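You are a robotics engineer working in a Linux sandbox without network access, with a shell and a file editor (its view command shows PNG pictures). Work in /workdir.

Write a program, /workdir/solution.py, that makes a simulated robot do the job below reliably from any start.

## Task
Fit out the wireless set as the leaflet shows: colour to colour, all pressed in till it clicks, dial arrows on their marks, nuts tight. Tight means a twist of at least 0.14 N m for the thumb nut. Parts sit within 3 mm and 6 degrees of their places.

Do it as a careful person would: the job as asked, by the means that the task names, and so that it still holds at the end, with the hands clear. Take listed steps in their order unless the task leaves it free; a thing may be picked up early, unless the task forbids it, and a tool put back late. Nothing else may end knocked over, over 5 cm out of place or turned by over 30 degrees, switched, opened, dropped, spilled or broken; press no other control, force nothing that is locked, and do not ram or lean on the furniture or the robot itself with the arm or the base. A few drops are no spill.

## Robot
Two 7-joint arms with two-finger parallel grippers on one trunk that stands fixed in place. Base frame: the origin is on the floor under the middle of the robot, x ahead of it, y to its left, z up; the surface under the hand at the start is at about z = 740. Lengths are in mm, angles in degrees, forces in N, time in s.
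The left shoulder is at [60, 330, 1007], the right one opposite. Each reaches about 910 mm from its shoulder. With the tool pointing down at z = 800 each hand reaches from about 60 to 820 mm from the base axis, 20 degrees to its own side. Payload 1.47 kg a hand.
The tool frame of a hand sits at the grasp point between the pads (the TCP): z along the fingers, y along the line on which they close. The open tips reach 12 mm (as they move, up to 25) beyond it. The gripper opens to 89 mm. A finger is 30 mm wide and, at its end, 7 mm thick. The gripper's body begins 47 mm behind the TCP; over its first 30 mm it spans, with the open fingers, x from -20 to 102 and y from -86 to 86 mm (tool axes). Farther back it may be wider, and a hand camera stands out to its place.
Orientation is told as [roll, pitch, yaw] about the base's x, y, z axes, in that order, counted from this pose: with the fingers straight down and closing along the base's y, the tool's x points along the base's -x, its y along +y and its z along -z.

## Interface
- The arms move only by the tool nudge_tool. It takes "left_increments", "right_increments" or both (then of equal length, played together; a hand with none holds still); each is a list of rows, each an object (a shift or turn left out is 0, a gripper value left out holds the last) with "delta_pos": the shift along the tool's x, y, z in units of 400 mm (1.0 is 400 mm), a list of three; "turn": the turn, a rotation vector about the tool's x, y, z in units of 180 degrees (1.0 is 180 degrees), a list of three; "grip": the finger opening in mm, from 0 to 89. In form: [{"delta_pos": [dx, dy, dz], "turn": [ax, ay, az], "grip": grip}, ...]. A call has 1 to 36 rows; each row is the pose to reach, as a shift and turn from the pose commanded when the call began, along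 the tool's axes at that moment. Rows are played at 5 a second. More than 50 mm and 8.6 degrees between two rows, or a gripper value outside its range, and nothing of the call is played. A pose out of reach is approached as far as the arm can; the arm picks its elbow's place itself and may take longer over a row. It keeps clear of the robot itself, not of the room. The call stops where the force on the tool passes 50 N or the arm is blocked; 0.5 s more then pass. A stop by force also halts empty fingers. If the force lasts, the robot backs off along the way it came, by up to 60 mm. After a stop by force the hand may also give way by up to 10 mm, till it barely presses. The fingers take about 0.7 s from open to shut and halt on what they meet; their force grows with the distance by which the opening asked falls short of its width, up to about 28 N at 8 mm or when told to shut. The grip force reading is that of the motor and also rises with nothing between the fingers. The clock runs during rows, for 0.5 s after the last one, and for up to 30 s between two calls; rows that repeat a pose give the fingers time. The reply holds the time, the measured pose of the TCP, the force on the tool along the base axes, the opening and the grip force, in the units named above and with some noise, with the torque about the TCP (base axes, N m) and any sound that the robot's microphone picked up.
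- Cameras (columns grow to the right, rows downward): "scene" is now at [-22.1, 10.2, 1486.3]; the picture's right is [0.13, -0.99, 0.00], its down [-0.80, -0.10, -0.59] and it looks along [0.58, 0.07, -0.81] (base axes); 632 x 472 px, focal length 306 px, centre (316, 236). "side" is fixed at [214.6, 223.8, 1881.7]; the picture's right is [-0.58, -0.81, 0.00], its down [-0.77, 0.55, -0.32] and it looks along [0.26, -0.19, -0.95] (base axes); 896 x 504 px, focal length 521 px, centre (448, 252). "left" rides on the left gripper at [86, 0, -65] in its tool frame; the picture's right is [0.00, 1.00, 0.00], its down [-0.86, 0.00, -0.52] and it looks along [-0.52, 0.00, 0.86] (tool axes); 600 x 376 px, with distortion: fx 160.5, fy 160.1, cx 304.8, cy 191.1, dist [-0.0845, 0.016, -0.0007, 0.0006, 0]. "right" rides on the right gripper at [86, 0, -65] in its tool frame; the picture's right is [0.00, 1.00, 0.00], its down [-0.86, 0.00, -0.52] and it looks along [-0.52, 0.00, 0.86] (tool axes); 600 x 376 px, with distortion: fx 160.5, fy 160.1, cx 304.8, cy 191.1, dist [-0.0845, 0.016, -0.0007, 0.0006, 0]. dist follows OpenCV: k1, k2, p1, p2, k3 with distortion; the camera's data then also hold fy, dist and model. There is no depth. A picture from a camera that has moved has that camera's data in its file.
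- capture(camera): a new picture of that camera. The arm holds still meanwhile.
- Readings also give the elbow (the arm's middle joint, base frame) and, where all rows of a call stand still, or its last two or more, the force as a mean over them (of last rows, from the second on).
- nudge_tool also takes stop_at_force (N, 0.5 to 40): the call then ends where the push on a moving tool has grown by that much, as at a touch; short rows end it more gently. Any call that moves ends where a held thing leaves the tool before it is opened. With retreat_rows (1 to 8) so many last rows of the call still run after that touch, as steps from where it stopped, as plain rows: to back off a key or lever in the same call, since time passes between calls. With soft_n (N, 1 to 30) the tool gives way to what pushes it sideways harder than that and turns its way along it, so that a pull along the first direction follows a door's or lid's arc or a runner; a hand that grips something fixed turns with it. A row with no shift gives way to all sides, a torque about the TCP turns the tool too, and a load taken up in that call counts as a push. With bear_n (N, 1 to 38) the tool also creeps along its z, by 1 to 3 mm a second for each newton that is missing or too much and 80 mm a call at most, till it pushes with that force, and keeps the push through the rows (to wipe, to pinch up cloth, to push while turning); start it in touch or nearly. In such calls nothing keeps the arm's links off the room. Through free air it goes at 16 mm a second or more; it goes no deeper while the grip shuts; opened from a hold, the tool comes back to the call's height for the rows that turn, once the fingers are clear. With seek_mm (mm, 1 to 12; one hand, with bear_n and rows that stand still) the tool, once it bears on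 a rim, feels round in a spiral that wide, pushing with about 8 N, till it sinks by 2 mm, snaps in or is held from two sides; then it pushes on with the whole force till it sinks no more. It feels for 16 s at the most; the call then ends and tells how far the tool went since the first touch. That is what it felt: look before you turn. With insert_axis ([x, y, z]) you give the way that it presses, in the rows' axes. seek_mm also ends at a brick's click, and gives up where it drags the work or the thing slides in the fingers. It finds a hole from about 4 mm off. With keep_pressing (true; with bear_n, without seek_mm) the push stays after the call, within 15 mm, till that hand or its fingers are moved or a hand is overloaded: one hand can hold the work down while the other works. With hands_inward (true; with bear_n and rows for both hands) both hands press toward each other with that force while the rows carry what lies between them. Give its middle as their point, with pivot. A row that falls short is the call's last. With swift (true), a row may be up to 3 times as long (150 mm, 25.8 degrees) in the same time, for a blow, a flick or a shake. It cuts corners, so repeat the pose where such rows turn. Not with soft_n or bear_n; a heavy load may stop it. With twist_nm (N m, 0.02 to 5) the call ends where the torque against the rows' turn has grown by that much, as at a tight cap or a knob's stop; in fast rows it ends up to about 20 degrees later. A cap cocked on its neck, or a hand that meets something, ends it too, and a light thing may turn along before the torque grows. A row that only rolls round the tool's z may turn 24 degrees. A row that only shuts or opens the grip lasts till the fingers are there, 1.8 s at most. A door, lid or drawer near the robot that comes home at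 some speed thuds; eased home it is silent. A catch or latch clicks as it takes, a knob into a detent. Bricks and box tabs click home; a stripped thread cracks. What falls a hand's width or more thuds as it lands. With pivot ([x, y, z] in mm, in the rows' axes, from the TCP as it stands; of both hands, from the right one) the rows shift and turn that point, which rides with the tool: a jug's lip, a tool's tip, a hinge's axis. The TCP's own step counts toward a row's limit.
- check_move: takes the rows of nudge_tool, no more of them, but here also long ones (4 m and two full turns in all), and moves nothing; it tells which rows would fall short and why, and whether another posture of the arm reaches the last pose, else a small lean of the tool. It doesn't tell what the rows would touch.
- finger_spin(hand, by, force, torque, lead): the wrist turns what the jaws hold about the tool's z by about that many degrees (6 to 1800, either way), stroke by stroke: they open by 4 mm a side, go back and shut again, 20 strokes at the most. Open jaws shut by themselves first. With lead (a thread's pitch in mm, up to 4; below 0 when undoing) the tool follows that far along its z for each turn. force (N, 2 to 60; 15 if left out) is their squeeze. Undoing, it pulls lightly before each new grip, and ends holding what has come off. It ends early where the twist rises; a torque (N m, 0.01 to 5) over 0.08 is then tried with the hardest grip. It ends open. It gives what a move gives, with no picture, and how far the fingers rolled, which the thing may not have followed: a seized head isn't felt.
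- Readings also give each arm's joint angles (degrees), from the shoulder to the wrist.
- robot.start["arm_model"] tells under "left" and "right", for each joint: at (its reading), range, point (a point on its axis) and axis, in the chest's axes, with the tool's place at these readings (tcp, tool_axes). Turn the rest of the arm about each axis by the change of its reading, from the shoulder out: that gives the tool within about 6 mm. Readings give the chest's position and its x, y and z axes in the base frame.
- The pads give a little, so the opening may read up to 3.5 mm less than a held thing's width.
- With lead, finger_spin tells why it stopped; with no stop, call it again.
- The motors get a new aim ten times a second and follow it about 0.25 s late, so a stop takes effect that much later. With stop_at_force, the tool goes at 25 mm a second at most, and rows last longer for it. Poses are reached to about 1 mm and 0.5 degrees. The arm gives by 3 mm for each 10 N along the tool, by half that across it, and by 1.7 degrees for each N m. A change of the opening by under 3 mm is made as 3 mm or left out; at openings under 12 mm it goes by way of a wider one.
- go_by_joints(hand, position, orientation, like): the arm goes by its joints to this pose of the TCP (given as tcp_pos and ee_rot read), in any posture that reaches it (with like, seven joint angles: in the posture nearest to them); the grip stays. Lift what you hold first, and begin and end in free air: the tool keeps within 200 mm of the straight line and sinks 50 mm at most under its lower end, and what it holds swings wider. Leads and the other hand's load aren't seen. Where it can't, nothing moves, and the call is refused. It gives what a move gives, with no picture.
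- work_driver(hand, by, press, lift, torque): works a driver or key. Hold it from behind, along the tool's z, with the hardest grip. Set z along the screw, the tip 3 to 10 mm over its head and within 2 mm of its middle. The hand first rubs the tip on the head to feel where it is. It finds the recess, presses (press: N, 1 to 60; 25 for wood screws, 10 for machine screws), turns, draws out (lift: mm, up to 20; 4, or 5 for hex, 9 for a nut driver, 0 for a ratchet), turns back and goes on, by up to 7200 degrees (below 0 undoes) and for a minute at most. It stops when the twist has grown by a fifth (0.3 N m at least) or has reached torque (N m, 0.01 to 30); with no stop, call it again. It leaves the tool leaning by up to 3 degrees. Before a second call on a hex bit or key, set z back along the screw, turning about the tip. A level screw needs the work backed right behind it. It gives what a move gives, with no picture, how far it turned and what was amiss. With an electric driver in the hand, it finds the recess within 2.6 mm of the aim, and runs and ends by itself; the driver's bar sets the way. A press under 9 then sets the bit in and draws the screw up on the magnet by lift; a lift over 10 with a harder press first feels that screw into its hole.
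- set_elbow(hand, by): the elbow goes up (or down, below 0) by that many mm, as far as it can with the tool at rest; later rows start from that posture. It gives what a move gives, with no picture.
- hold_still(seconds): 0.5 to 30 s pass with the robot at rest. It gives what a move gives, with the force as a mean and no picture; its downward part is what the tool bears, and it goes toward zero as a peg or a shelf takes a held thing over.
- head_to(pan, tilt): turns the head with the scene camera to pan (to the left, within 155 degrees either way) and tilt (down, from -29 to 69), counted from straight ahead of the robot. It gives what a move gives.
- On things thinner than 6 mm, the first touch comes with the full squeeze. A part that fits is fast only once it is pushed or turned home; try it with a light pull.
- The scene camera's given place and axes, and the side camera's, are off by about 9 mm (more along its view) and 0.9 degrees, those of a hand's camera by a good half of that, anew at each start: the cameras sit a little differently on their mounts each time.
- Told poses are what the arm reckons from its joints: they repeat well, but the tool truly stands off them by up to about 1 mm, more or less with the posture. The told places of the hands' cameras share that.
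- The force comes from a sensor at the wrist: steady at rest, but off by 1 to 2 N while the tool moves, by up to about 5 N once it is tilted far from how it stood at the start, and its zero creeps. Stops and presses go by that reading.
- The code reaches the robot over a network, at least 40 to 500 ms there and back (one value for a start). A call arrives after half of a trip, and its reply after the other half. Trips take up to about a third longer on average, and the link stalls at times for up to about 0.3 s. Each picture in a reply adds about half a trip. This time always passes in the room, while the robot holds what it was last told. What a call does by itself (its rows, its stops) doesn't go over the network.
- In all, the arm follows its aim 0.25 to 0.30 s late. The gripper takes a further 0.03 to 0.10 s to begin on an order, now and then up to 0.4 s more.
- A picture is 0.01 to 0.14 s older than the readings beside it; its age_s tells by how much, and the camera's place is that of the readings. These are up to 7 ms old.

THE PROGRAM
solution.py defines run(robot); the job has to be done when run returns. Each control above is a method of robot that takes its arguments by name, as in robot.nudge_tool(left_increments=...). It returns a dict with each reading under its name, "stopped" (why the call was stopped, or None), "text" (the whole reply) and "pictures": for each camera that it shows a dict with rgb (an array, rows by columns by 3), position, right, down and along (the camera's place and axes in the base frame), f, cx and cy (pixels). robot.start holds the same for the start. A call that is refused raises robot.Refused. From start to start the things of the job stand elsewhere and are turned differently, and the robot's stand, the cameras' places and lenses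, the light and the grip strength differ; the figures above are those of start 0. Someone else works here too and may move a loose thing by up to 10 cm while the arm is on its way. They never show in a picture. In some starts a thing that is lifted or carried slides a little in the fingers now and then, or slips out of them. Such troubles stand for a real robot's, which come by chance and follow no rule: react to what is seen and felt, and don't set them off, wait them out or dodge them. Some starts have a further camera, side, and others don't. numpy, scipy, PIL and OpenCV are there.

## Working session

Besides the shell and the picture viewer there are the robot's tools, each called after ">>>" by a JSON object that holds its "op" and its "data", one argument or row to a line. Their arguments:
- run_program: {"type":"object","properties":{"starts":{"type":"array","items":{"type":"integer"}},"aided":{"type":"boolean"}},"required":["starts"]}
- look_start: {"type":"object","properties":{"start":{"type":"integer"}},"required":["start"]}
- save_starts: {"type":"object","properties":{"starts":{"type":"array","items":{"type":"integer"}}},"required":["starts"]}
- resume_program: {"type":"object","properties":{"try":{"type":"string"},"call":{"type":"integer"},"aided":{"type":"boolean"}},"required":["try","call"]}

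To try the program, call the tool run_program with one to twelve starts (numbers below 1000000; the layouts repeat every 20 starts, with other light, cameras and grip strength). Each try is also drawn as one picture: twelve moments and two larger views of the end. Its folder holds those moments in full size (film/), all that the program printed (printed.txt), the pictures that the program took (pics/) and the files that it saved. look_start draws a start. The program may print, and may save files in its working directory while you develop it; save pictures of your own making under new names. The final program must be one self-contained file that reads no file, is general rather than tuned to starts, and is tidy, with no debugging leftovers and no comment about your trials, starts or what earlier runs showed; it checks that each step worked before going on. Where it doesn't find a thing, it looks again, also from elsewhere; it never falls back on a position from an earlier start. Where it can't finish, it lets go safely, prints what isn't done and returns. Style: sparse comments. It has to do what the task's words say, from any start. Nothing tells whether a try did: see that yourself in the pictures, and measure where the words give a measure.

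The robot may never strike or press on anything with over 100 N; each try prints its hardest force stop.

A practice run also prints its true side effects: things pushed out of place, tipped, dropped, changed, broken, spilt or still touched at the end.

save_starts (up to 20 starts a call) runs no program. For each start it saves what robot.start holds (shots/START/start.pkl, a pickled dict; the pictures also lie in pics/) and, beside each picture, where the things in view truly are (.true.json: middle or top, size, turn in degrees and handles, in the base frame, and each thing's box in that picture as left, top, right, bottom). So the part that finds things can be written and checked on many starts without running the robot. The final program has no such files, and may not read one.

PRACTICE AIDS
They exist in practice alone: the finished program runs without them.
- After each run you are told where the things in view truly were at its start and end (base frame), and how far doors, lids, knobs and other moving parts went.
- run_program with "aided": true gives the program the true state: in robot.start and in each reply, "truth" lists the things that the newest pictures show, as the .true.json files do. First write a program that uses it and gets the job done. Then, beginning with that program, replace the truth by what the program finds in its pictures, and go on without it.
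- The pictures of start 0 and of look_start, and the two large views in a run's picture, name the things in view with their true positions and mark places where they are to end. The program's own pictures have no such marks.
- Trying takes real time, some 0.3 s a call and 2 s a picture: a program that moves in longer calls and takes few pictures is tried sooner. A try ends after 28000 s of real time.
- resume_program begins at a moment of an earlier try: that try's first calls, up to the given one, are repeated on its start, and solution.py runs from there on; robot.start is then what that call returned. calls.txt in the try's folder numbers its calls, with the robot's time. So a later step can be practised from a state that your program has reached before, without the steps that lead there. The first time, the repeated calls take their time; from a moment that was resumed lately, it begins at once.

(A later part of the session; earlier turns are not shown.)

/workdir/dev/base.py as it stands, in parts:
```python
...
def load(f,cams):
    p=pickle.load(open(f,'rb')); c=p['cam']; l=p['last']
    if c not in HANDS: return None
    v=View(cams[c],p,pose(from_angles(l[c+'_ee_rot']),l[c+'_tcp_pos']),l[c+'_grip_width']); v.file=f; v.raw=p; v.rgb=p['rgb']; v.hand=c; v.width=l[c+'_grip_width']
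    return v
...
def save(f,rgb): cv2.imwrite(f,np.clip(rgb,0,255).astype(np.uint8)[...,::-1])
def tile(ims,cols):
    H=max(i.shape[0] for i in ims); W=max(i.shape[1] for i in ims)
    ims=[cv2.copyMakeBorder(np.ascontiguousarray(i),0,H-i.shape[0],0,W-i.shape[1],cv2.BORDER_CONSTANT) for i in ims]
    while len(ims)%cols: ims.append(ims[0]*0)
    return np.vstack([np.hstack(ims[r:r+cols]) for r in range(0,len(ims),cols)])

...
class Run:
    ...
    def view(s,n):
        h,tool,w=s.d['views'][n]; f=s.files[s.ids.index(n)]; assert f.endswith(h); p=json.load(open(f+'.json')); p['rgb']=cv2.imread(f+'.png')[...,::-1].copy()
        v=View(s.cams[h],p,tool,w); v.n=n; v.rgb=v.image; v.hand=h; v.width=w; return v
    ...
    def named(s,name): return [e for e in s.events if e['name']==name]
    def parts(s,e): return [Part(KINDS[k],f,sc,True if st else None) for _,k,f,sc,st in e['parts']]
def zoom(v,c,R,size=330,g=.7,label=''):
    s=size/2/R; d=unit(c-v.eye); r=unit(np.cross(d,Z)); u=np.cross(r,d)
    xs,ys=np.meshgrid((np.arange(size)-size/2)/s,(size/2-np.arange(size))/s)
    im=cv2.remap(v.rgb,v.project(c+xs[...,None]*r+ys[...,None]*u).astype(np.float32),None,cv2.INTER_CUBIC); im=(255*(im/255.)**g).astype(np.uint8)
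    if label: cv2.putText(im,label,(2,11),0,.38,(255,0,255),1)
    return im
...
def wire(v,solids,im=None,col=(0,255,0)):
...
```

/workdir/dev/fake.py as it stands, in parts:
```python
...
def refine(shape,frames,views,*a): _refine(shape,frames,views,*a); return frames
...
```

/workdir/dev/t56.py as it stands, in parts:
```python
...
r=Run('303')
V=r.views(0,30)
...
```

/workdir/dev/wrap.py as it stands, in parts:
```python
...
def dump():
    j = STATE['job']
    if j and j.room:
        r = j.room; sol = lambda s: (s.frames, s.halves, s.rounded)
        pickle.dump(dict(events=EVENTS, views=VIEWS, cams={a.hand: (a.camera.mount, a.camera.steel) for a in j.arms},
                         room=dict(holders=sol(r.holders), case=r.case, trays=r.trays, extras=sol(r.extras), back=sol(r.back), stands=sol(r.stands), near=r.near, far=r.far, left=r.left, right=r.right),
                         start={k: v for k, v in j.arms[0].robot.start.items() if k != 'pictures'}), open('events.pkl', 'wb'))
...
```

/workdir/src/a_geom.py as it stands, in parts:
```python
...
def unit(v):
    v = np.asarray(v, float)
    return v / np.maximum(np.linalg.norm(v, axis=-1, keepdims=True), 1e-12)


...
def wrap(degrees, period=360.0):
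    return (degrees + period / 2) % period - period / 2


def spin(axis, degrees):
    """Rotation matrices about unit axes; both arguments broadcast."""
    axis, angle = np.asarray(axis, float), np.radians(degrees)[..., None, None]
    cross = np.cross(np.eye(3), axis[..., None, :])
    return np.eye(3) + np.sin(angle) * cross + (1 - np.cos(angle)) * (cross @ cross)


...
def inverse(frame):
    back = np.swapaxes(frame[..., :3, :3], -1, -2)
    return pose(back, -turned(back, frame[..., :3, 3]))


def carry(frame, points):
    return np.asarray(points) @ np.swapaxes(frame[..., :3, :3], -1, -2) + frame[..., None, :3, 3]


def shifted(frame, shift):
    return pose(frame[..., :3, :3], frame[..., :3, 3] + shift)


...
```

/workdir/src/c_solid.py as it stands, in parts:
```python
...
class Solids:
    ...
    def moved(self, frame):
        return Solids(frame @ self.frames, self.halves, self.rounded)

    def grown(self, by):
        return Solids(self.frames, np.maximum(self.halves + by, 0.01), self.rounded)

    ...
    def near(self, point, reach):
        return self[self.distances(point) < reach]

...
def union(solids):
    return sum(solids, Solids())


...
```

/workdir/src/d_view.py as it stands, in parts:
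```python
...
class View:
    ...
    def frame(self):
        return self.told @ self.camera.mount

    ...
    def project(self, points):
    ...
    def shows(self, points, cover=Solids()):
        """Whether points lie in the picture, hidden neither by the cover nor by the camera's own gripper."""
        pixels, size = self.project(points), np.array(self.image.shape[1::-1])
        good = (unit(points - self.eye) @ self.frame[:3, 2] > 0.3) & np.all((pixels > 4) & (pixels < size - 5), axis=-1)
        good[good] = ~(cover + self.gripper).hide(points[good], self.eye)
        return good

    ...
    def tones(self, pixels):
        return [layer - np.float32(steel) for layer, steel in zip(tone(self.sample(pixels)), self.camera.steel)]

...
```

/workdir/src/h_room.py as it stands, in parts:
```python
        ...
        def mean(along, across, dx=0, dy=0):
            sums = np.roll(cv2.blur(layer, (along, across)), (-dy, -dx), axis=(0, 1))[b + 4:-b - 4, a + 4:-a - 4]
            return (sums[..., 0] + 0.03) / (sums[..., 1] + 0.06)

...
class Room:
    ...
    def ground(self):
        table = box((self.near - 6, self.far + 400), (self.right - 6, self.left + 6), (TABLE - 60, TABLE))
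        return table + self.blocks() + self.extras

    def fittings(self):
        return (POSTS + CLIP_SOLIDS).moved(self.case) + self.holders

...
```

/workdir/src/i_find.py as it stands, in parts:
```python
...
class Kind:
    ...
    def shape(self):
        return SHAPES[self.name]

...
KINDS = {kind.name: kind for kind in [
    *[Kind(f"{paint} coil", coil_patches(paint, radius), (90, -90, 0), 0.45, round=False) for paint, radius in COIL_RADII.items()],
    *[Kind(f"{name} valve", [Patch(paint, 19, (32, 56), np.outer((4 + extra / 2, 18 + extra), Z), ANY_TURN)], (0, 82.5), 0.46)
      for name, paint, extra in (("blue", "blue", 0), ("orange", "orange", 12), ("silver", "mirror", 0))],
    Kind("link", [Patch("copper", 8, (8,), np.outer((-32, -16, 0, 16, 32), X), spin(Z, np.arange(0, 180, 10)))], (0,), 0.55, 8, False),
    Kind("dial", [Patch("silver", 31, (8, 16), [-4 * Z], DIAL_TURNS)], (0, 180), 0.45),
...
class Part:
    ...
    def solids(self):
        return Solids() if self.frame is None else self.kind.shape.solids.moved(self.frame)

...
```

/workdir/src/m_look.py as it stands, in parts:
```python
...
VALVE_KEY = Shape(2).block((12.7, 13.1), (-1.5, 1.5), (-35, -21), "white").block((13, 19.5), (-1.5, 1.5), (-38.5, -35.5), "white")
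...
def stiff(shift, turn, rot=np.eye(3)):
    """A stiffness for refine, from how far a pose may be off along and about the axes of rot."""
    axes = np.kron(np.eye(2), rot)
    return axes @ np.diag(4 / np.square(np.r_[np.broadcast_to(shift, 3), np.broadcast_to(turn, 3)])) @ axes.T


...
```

```bash
cd /workdir && cat > dev/t88.py <<'EOF'
# key crops: python dev/t88.py RUN:n
exec(open('/workdir/dev/base.py').read())
ims=[]
for spec in sys.argv[1:]:
    run,n=spec.split(':'); r=Run(run); e=[e for e in r.named('best_spin') if e['n1']>=int(n) and len(e['args'])>4][0]
    f=e['result'][0]; ns=[v[1] for v in e['args'][2]]
    row=[]
    for k in ns[-5:]:
        v=r.view(k); im=wire(v,VALVE_KEY.solids.moved(f)); v.rgb=v.image=im
        row.append(zoom(v,carry(f,[(0,0,-28)])[0],32,240,label=f'{run[-3:]} v{k} {e["result"][1]:.2f}'))
    ims+=row+[row[0]*0]*(5-len(row))
save('/tmp/a.png',tile(ims,5))
EOF
grep -n "< best_spin" runs/015_start604/log.txt | awk -F: '$1>1200' | cut -c1-100; grep -h -A1 "> best_spin.* valve.* 25" runs/015_*/log.txt | grep -o "\] x[-0-9]* 0\.[0-9]*" | awk '{print $3}' | sort | tr '\n' ' '; python dev/t88.py 015_start606:896 015_start606:1050
```

```text
1225:  < best_spin [[ 586.3 -225.9  804. ] z[  0   0 100] x48 0.63] cpu 0.3
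1230:  < best_spin [[ 586.3 -225.9  804. ] z[  0   0 100] x47 0.65] cpu 0.1
1486:  < best_spin [[ 599.9 -223.   804. ] z[  0   0 100] x21 0.52] cpu 0.3
1490:  < best_spin [[ 599.9 -223.   804. ] z[  0   0 100] x24 0.23] cpu 0.1
1736:  < best_spin [[671.7 175.  871. ] z[  0   0 100] x-137 0.54] cpu 0.6
1740:  < best_spin [[671.7 175.  871. ] z[  0   0 100] x-135 0.50] cpu 0.1
1960:  < best_spin [[435.7 440.4 804. ] z[  0   0 100] x-6 0.48] cpu 0.4
1964:  < best_spin [[435.7 440.4 804. ] z[  0   0 100] x-3 0.54] cpu 0.1
2061:  < best_spin [[498.8 478.5 804. ] z[  0   0 100] x-146 0.26] cpu 0.4
2066:  < best_spin [[498.8 478.5 804. ] z[  0   0 100] x-146 0.30] cpu 0.3
2069:  < best_spin [[498.8 478.5 804. ] z[  0   0 100] x-144 0.38] cpu 0.6
2074:  < best_spin [[498.8 478.5 804. ] z[  0   0 100] x-144 0.46] cpu 0.1
0.21 0.23 0.28 0.30 0.30 0.34 0.37 0.38 0.38 0.39 0.40 0.41 0.42 0.42 0.42 0.42 0.43 0.44 0.45 0.45 0.46 0.46 0.46 0.46 0.47 0.47 0.48 0.48 0.48 0.49 0.50 0.50 0.50 0.51 0.51 0.51 0.52 0.53 0.53 0.53 0.54 0.54 0.54 0.54 0.55 0.55 0.55 0.55 0.56 0.56 0.56 0.57 0.58 0.59 0.59 0.59 0.60 0.65 0.66 0.67 0.68 0.69 0.71 
```

View /tmp/a.png

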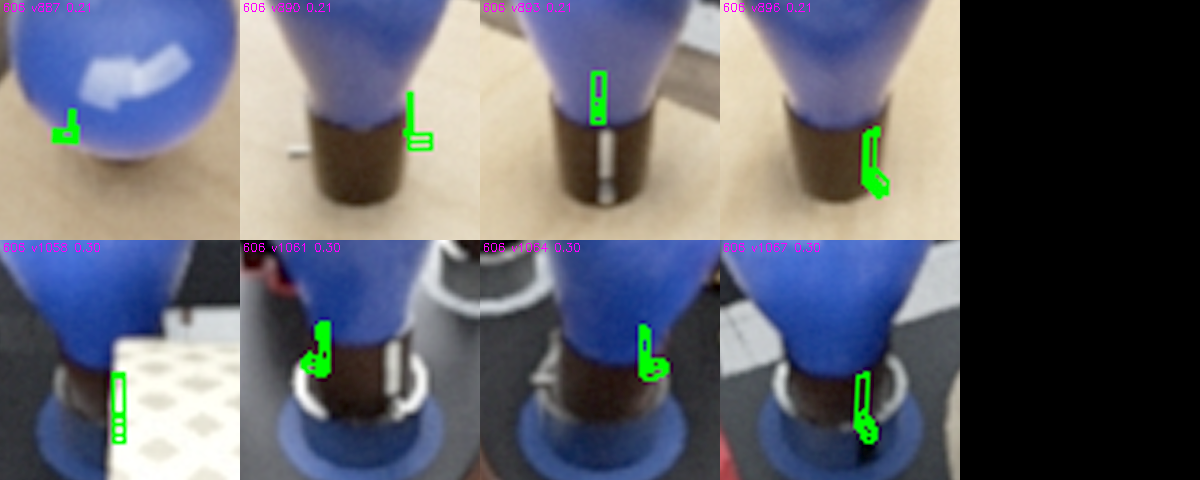

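```bash
cd /workdir && cat src/d_view.py | sed -n 30,100p; grep -n "valve" src/f_shape.py; cat src/g_fit.py | sed -n 1,97p | grep -n "^def \|^class "
```

```text
    mount: np.ndarray = field(default_factory=pose)
    steel: tuple = (5.0, 0.0, 0.0)


class View:
    def __init__(self, camera, picture, tool, width):
        axes = np.column_stack([picture["right"], picture["down"], picture["along"]])
        self.told = pose(Rotation.from_matrix(axes).as_matrix(), picture["position"])
        self.camera, self.tool, self.gripper = camera, tool, gripper_solids(width).grown(1.0).moved(tool)
        self.image = np.asarray(picture["rgb"], np.uint8)
        self.focus = np.array([picture["f"], picture.get("fy", picture["f"])], float)
        self.centre = np.array([picture["cx"], picture["cy"]], float) - 0.5
        self.lens = np.array(picture.get("dist", np.zeros(5)), float)

    @property
    def frame(self):
        return self.told @ self.camera.mount

    @property
    def eye(self):
        return self.frame[:3, 3]

    def project(self, points):
        frame = self.frame
        local = (points - frame[:3, 3]) @ frame[:3, :3]
        depth = np.maximum(local[..., 2], 1e-3)
        x, y = np.clip(local[..., 0] / depth, -5, 5), np.clip(local[..., 1] / depth, -5, 5)
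        k1, k2, p1, p2, k3 = self.lens
        r2 = x * x + y * y
        gain = 1 + r2 * (k1 + r2 * (k2 + r2 * k3))
        u = x * gain + 2 * p1 * x * y + p2 * (r2 + 2 * x * x)
        v = y * gain + 2 * p2 * x * y + p1 * (r2 + 2 * y * y)
        return np.stack([u, v], axis=-1) * self.focus + self.centre

    def shows(self, points, cover=Solids()):
        """Whether points lie in the picture, hidden neither by the cover nor by the camera's own gripper."""
        pixels, size = self.project(points), np.array(self.image.shape[1::-1])
        good = (unit(points - self.eye) @ self.frame[:3, 2] > 0.3) & np.all((pixels > 4) & (pixels < size - 5), axis=-1)
        good[good] = ~(cover + self.gripper).hide(points[good], self.eye)
        return good

    @cached_property
    def glitter(self):
        """How restless the picture is about each pixel."""
        return cv2.GaussianBlur(np.abs(detail(tone(self.image)[0], 0.6, 1.6)), (0, 0), 1.5)

    def sample(self, pixels, layer=None):
        flat, layer = np.asarray(pixels, np.float32).reshape(-1, 2), self.image if layer is None else layer
        grid = np.r_[flat, np.zeros((1024 - len(flat) % 1024, 2), np.float32)].reshape(-1, 1024, 2)
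        values = cv2.remap(layer, grid, None, cv2.INTER_LINEAR, borderMode=cv2.BORDER_REPLICATE).reshape(-1, *layer.shape[2:])
        return values[:len(flat)].reshape(np.shape(pixels)[:-1] + layer.shape[2:]).astype(np.float32)

    def tones(self, pixels):
        return [layer - np.float32(steel) for layer, steel in zip(tone(self.sample(pixels)), self.camera.steel)]

    def paint(self, pixels, paints):
        """How well, from 0 to 1, the pixels have these paints (indices into PAINTS)."""
        light, a, b = self.tones(pixels)
        hue, saturation = np.degrees(np.arctan2(b, a)), np.hypot(a, b)
        middle, leeway, pale, vivid, dark, bright = TONE_TABLE[:, paints]
        tint = 0.22 * np.clip(-light, 0, 0.7) * ramp(0.012 - 0.8 * a - 0.6 * b, 0.03)  # wood colours cream in the shade
        vivid = vivid + tint * (paints == PAINTS.index("cream"))
        redder = 9 * np.clip(-light - 0.4, 0, 1.6) * (paints == PAINTS.index("brass"))
        yellower = 110 * np.clip(saturation - 0.36, 0, 0.12) * (paints == PAINTS.index("brown"))
        middle, leeway = middle + redder - yellower, leeway + redder + yellower
        mirror = paints == PAINTS.index("mirror")
        lively = np.where(mirror, ramp(self.sample(pixels, self.glitter) - 0.045, 0.05), 1) if mirror.any() else 1
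        return (lively * ramp(leeway - np.abs(hue - middle), 10) * ramp(np.minimum(saturation - pale, vivid - saturation), 0.1)
                * ramp(np.minimum(light - dark, bright - light), 0.6))


112:def valve_shape(paint, extra):
134:    "silver valve": valve_shape("mirror", 0), "blue valve": valve_shape("blue", 0), "orange valve": valve_shape("orange", 12),
6:def sightlines(shape, frames, view, cover):
19:def edge_strength(view, pixels, gap, inside, outside):
28:def refine(shape, frames, views, reaches, cover=Solids(), stiffness=None):
56:def edge_score(shape, frames, views, cover=Solids(), slack=0.0):
69:def skin_points(shape, frames, view, cover):
81:def skin_score(shape, frames, views, cover=Solids()):
92:def resting_turns(tilts, step):
```

```bash
cd /workdir && sed -n 112,122p src/f_shape.py; cat > dev/t89.py <<'EOF'
exec(open('/workdir/dev/base.py').read())
def ridge_spin(kind, frame, views, cover, turns):
    outward = spin(Z, turns) @ X
    base = (spin(Z, turns[:, None] + np.array([-22, -3, 3, 22])) @ (13 * X))[:, :, None] + np.outer(np.arange(-33, -22, 2.0), Z)
    total, weight = np.zeros(len(turns)), 0.3
    for view in views:
        seen = shifted(frame, refine(kind.shape, frame[None], [view], (2, 1.5, 1), cover, stiff(1.0, 0.2))[0, :3, 3] - frame[:3, 3])
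        points, eye = carry(seen, base.reshape(-1,3)).reshape(base.shape), carry(inverse(seen), [view.eye])[0]
        light = view.tones(view.project(points))[0]
        ridge = light[:, 1:3].mean(axis=1) - light[:, ::3].max(axis=1)
        shown = view.shows(points, cover + kind.shape.solids.grown(-1).moved(seen)).all(axis=1)
        trust = shown * np.clip(outward @ unit(eye * (1, 1, 0)) * 3 - 1.7, 0, 1)[:, None] * (130 / np.linalg.norm(eye)) ** 2
        total, weight = total + (trust * np.clip(ridge, 0, 2)).mean(axis=1), weight + trust.mean(axis=1)
    return total / weight
rows=[]
for d in sorted(glob.glob('/workdir/runs/01[45]_*')):
    r=Run(d.split('/')[-1]); E=r.events
    for i,e in enumerate(E):
        if e['name']=='best_spin' and len(e['args'])>4 and 'valve' in e['args'][0][1] and 'result' in e:
            kind=KINDS[e['args'][0][1]]; f,old=e['result']; V=[r.view(v[1]) for v in e['args'][2]]
            nx=[x for x in E[i:] if x['name'] in('insert','advance')]; ok=nx and nx[0]['name']=='insert' and nx[0].get('result') is True
            pushes=sum(1 for x in E if x['name']=='push' and nx and nx[0]['n0']<=x['n0']<nx[0].get('n1',0))
            cover=(r.room.ground()+r.room.fittings()+union(p.solids for p in r.parts(e) if p.frame is not None and np.linalg.norm((p.frame-f)[:3,3])>5)).grown(-.7).near(f[:3,3],200)
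            T=np.arange(-180,180,1.); out=[]
            for vs in (V[:3],V):
                s=ridge_spin(kind,f,vs,cover,T); k=ndimage.gaussian_filter1d(s,2,mode='wrap').argmax(); out+=[T[k],s.max(),s[np.abs(wrap(T-T[k]))>25].max()]
            rows.append((int(d[-3:]),e['n1'],f[2,3],bool(ok),pushes,old,*out))
R=np.array(rows); pickle.dump(R,open('/tmp/keys.pkl','wb'))
np.set_printoptions(precision=2,suppress=True,linewidth=200)
g=R[(R[:,3]==1)]
print(len(R),len(g),'angle',np.percentile(g[:,9],[0,5,25,50,75,95,100]),'score',np.percentile(g[:,10],[0,5,25,50,95]),'second',np.percentile(g[:,11],[50,90,100]))
print('first3 wrong',g[np.abs(g[:,6])>10][:,[0,1,6,7,8]]); print('first3 right score',np.percentile(g[np.abs(g[:,6])<=10][:,7],[0,5,25,50]))
print(R[(np.abs(R[:,9])>5)|(R[:,10]<.4)][:,[0,1,2,3,4,5,9,10,11]])
EOF
time python dev/t89.py
```

```text
def valve_shape(paint, extra):
    neck = [(13.1, -12), (17.2, 0), (20.7, 12)]
    dome = [(21.9, 20), (20.6, 28), (18.9, 32), (16.6, 36), (12.7, 40), (7, 43.3), (1.8, 45)]
    bulb = [(r, z + extra * (z + 20.5) / 40.5, paint) for r, z in neck] + [(r, z + extra, paint) for r, z in dome]
    top, collar = (-18.2, "none") if paint == "mirror" else (-20.6, paint)  # a mirror makes the base look longer
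    shape = Shape(5).lathe([(0, -48, "brown"), (12.9, -48, "brown"), (12.9, top, "brown"), (12.2, top + 0.1, collar)] + bulb)
    return shape.lathe([(1.7, 45 + extra, paint), (1.1, 52 + extra, paint)], solid=False)


ARROW = [(0, 14), (-5.6, 3), (-2.3, 3), (-2.3, -12), (2.3, -12), (2.3, 3), (5.6, 3)]
COIL_RADII = {"green": 36, "red": 32, "cream": 28}
232 72 angle [-2. -1. -1.  0.  1.  2.  2.] score [0.51 0.85 1.01 1.17 1.42] second [0.01 0.03 0.31]
first3 wrong [[ 500.   2572.    -50.      0.01    0.  ]
 [ 502.   2358.     57.      0.02    0.02]
 [ 507.    898.   -180.      0.      0.  ]
 [ 511.    745.     82.      0.01    0.  ]
 [ 514.   2375.   -158.      0.      0.  ]
 [ 515.   2189.     70.      0.01    0.  ]
 [ 600.   1141.     60.      0.01    0.01]
 [ 601.    940.    -62.      0.02    0.  ]
 [ 604.   1475.    -98.      0.03    0.02]
 [ 605.   1082.    -56.      0.01    0.  ]
 [ 606.    805.     56.      0.      0.  ]
 [ 612.   1739.    172.      0.01    0.  ]
 [ 612.   1825.    -59.      0.01    0.01]
 [ 613.    909.     38.      0.      0.  ]
 [ 618.   1019.    -72.      0.      0.  ]]
first3 right score [0.01 0.11 0.5  0.9 ]
[[ 500.   1799.    866.      0.      1.      0.2   -50.      0.49    0.03]
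 [ 500.   2109.    804.      0.      1.      0.2    74.      0.13    0.  ]
 [ 502.   1809.    804.      0.      0.      0.24   57.      0.42    0.06]
 [ 503.   1039.    866.      0.      0.      0.39  154.      0.38    0.02]
 [ 503.   1841.    866.      0.      1.      0.33  166.      0.87    0.08]
 [ 503.   2335.    866.      0.      1.      0.3  -156.      0.07    0.04]
 [ 503.   2744.    804.      0.      2.      0.27  146.      0.83    0.02]
 [ 504.   1766.    804.      0.      0.      0.3     1.      0.36    0.05]
 [ 504.   2274.    866.      0.      1.      0.4   -61.      0.06    0.06]
 [ 504.   2648.    804.      0.      1.      0.19   79.      0.74    0.  ]
 [ 504.   2966.    804.      0.      1.      0.22  114.      0.07    0.  ]
 [ 509.   2110.    874.23    0.      1.      0.39  147.      1.18    0.02]
 [ 509.   2641.    866.      0.      1.      0.3    37.      0.01    0.  ]
 [ 509.   2982.    804.      0.      0.      0.43    3.      0.06    0.02]
 [ 510.   1180.    866.      0.      0.      0.3  -112.      0.47    0.16]
 [ 511.   1010.    804.      0.      1.      0.21 -116.      0.03    0.  ]
 [ 511.   1491.    804.      0.      0.      0.18 -110.      0.75    0.  ]
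 [ 511.   1808.    804.      0.      0.      0.19   36.      0.05    0.  ]
 [ 511.   1928.    804.      0.      1.      0.2   104.      0.84    0.  ]
 [ 511.   2016.    866.      0.      1.      0.41 -111.      0.13    0.12]
 [ 511.   2531.    804.      0.      0.      0.18  -83.      0.96    0.  ]
 [ 514.   1014.    871.16    0.      1.      0.29  -62.      1.16    0.03]
 [ 514.   1897.    866.      0.      0.      0.24 -152.      0.08    0.02]
 [ 515.   1988.    866.      0.      0.      0.27  -35.      0.15    0.13]
 [ 515.   2329.    866.      0.      0.      0.31   -2.      0.16    0.1 ]
 [ 517.   1494.    866.      0.      1.      0.42  145.      0.29    0.06]
 [ 517.   2060.    804.      0.      1.      0.17  -93.      0.62    0.02]
 [ 517.   2645.    866.      0.      0.      0.27   25.      0.39    0.03]
 [ 519.   1686.    866.      0.      1.      0.37 -176.      0.85    0.06]
 [ 604.   1067.    804.      0.     15.      0.23   65.      0.79    0.01]
 [ 606.    733.    804.      0.      0.      0.38   19.      0.04    0.01]
 [ 606.    896.    804.      0.      8.      0.21 -178.      0.99    0.  ]
 [ 606.   1067.    871.      0.      5.      0.3   165.      0.52    0.02]
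 [ 609.   2508.    871.53    0.      0.      0.38  -51.      0.07    0.07]]
real	1m36.490s
user	2m40.812s
sys	0m11.733s
```

```bash
cd /workdir && python - <<'EOF'
import pickle,numpy as np
R=pickle.load(open('/tmp/keys.pkl','rb')); g=R[R[:,5]>.44]; g=g[g[:,2]<830]
for lo,hi in((.1,.3),(.3,.6),(.6,.9),(.9,3)):
    s=g[(g[:,7]>lo)&(g[:,7]<=hi)]; print(lo,hi,len(s),np.percentile(np.abs(s[:,6]),[50,90,100]))
print(np.percentile(g[:,10],[0,2,5,10]), (g[:,7]<.1).mean())
EOF
```

```text
0.1 0.3 13 [3.  5.6 7. ]
0.3 0.6 22 [2.5 4.  5. ]
0.6 0.9 16 [1.5 3.  3. ]
0.9 3 52 [1. 2. 3.]
[0.50709116 0.72623819 0.84339862 0.89503587] 0.23703703703703705
```

```bash
cd /workdir && ls && wc -l src/*.py
```

```text
all27.sh
all35.sh
dev
ds
ex1.py
fakeall.sh
lg.sh
lib0.py
lm.sh
mk.sh
pics
runs
runs_old
shots
show.py
solution.py
src
start0
v
   105 src/a_geom.py
    66 src/b_kin.py
    88 src/c_solid.py
   100 src/d_view.py
   146 src/e_case.py
   137 src/f_shape.py
    97 src/g_fit.py
   149 src/h_room.py
   227 src/i_find.py
   272 src/j_arm.py
   132 src/k_grasp.py
   194 src/l_plan.py
   337 src/m_look.py
   464 src/n_job.py
  2514 total
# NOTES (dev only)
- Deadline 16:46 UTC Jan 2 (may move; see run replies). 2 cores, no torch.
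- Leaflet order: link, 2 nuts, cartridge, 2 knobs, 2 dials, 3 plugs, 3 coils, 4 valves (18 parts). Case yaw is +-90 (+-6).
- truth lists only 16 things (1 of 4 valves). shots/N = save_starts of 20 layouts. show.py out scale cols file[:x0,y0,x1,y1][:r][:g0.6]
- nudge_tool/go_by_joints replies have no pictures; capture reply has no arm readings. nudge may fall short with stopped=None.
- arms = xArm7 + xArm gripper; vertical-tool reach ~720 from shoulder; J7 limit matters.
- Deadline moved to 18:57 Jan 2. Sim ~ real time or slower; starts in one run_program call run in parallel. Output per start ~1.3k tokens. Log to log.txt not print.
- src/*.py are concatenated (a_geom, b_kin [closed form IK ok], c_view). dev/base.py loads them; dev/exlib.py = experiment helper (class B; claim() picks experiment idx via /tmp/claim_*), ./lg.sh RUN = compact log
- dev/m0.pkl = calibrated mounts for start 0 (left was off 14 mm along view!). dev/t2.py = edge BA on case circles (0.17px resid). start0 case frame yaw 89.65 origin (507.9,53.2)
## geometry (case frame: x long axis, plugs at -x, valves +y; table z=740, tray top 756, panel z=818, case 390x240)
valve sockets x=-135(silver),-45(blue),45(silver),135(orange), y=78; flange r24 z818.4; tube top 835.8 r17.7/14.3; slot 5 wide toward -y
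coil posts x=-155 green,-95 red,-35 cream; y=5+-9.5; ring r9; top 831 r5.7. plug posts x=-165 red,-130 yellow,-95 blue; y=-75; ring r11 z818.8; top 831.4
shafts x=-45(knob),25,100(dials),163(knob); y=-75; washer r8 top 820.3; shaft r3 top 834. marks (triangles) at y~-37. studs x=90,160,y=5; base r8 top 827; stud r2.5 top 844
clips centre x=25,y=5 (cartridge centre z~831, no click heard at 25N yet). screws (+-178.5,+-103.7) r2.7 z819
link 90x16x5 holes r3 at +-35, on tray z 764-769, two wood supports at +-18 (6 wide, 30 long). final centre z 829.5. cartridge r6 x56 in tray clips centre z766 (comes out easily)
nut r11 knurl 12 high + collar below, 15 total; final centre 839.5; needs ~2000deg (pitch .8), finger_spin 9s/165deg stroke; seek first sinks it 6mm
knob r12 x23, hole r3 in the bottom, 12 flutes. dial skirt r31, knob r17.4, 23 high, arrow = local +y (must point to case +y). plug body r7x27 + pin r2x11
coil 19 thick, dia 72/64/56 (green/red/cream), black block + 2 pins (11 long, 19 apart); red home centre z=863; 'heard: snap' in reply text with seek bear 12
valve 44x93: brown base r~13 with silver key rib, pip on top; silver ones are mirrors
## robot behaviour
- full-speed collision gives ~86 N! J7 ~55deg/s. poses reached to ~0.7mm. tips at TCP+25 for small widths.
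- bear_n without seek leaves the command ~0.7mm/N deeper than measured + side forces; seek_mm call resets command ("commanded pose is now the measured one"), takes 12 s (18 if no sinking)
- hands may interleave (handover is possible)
gripper (tool frame): pad 30 wide x37 long, 7 thick at tip(9 from 10 back); tip(w)=12+sqrt(55^2-(35.5-(89-w)/2)^2)-42; knuckle z -18..-45, y w/2-2..w/2+17; linkage corner z-50,y=w/2+40;
 body z<-47: y+-48, x+-20 widening to +-38 at z-140; camera = 20mm cube centred (91.7,0,-74.4) on a stalk => camera-low tilt up to ~42deg on a table, camera-high ~65
```

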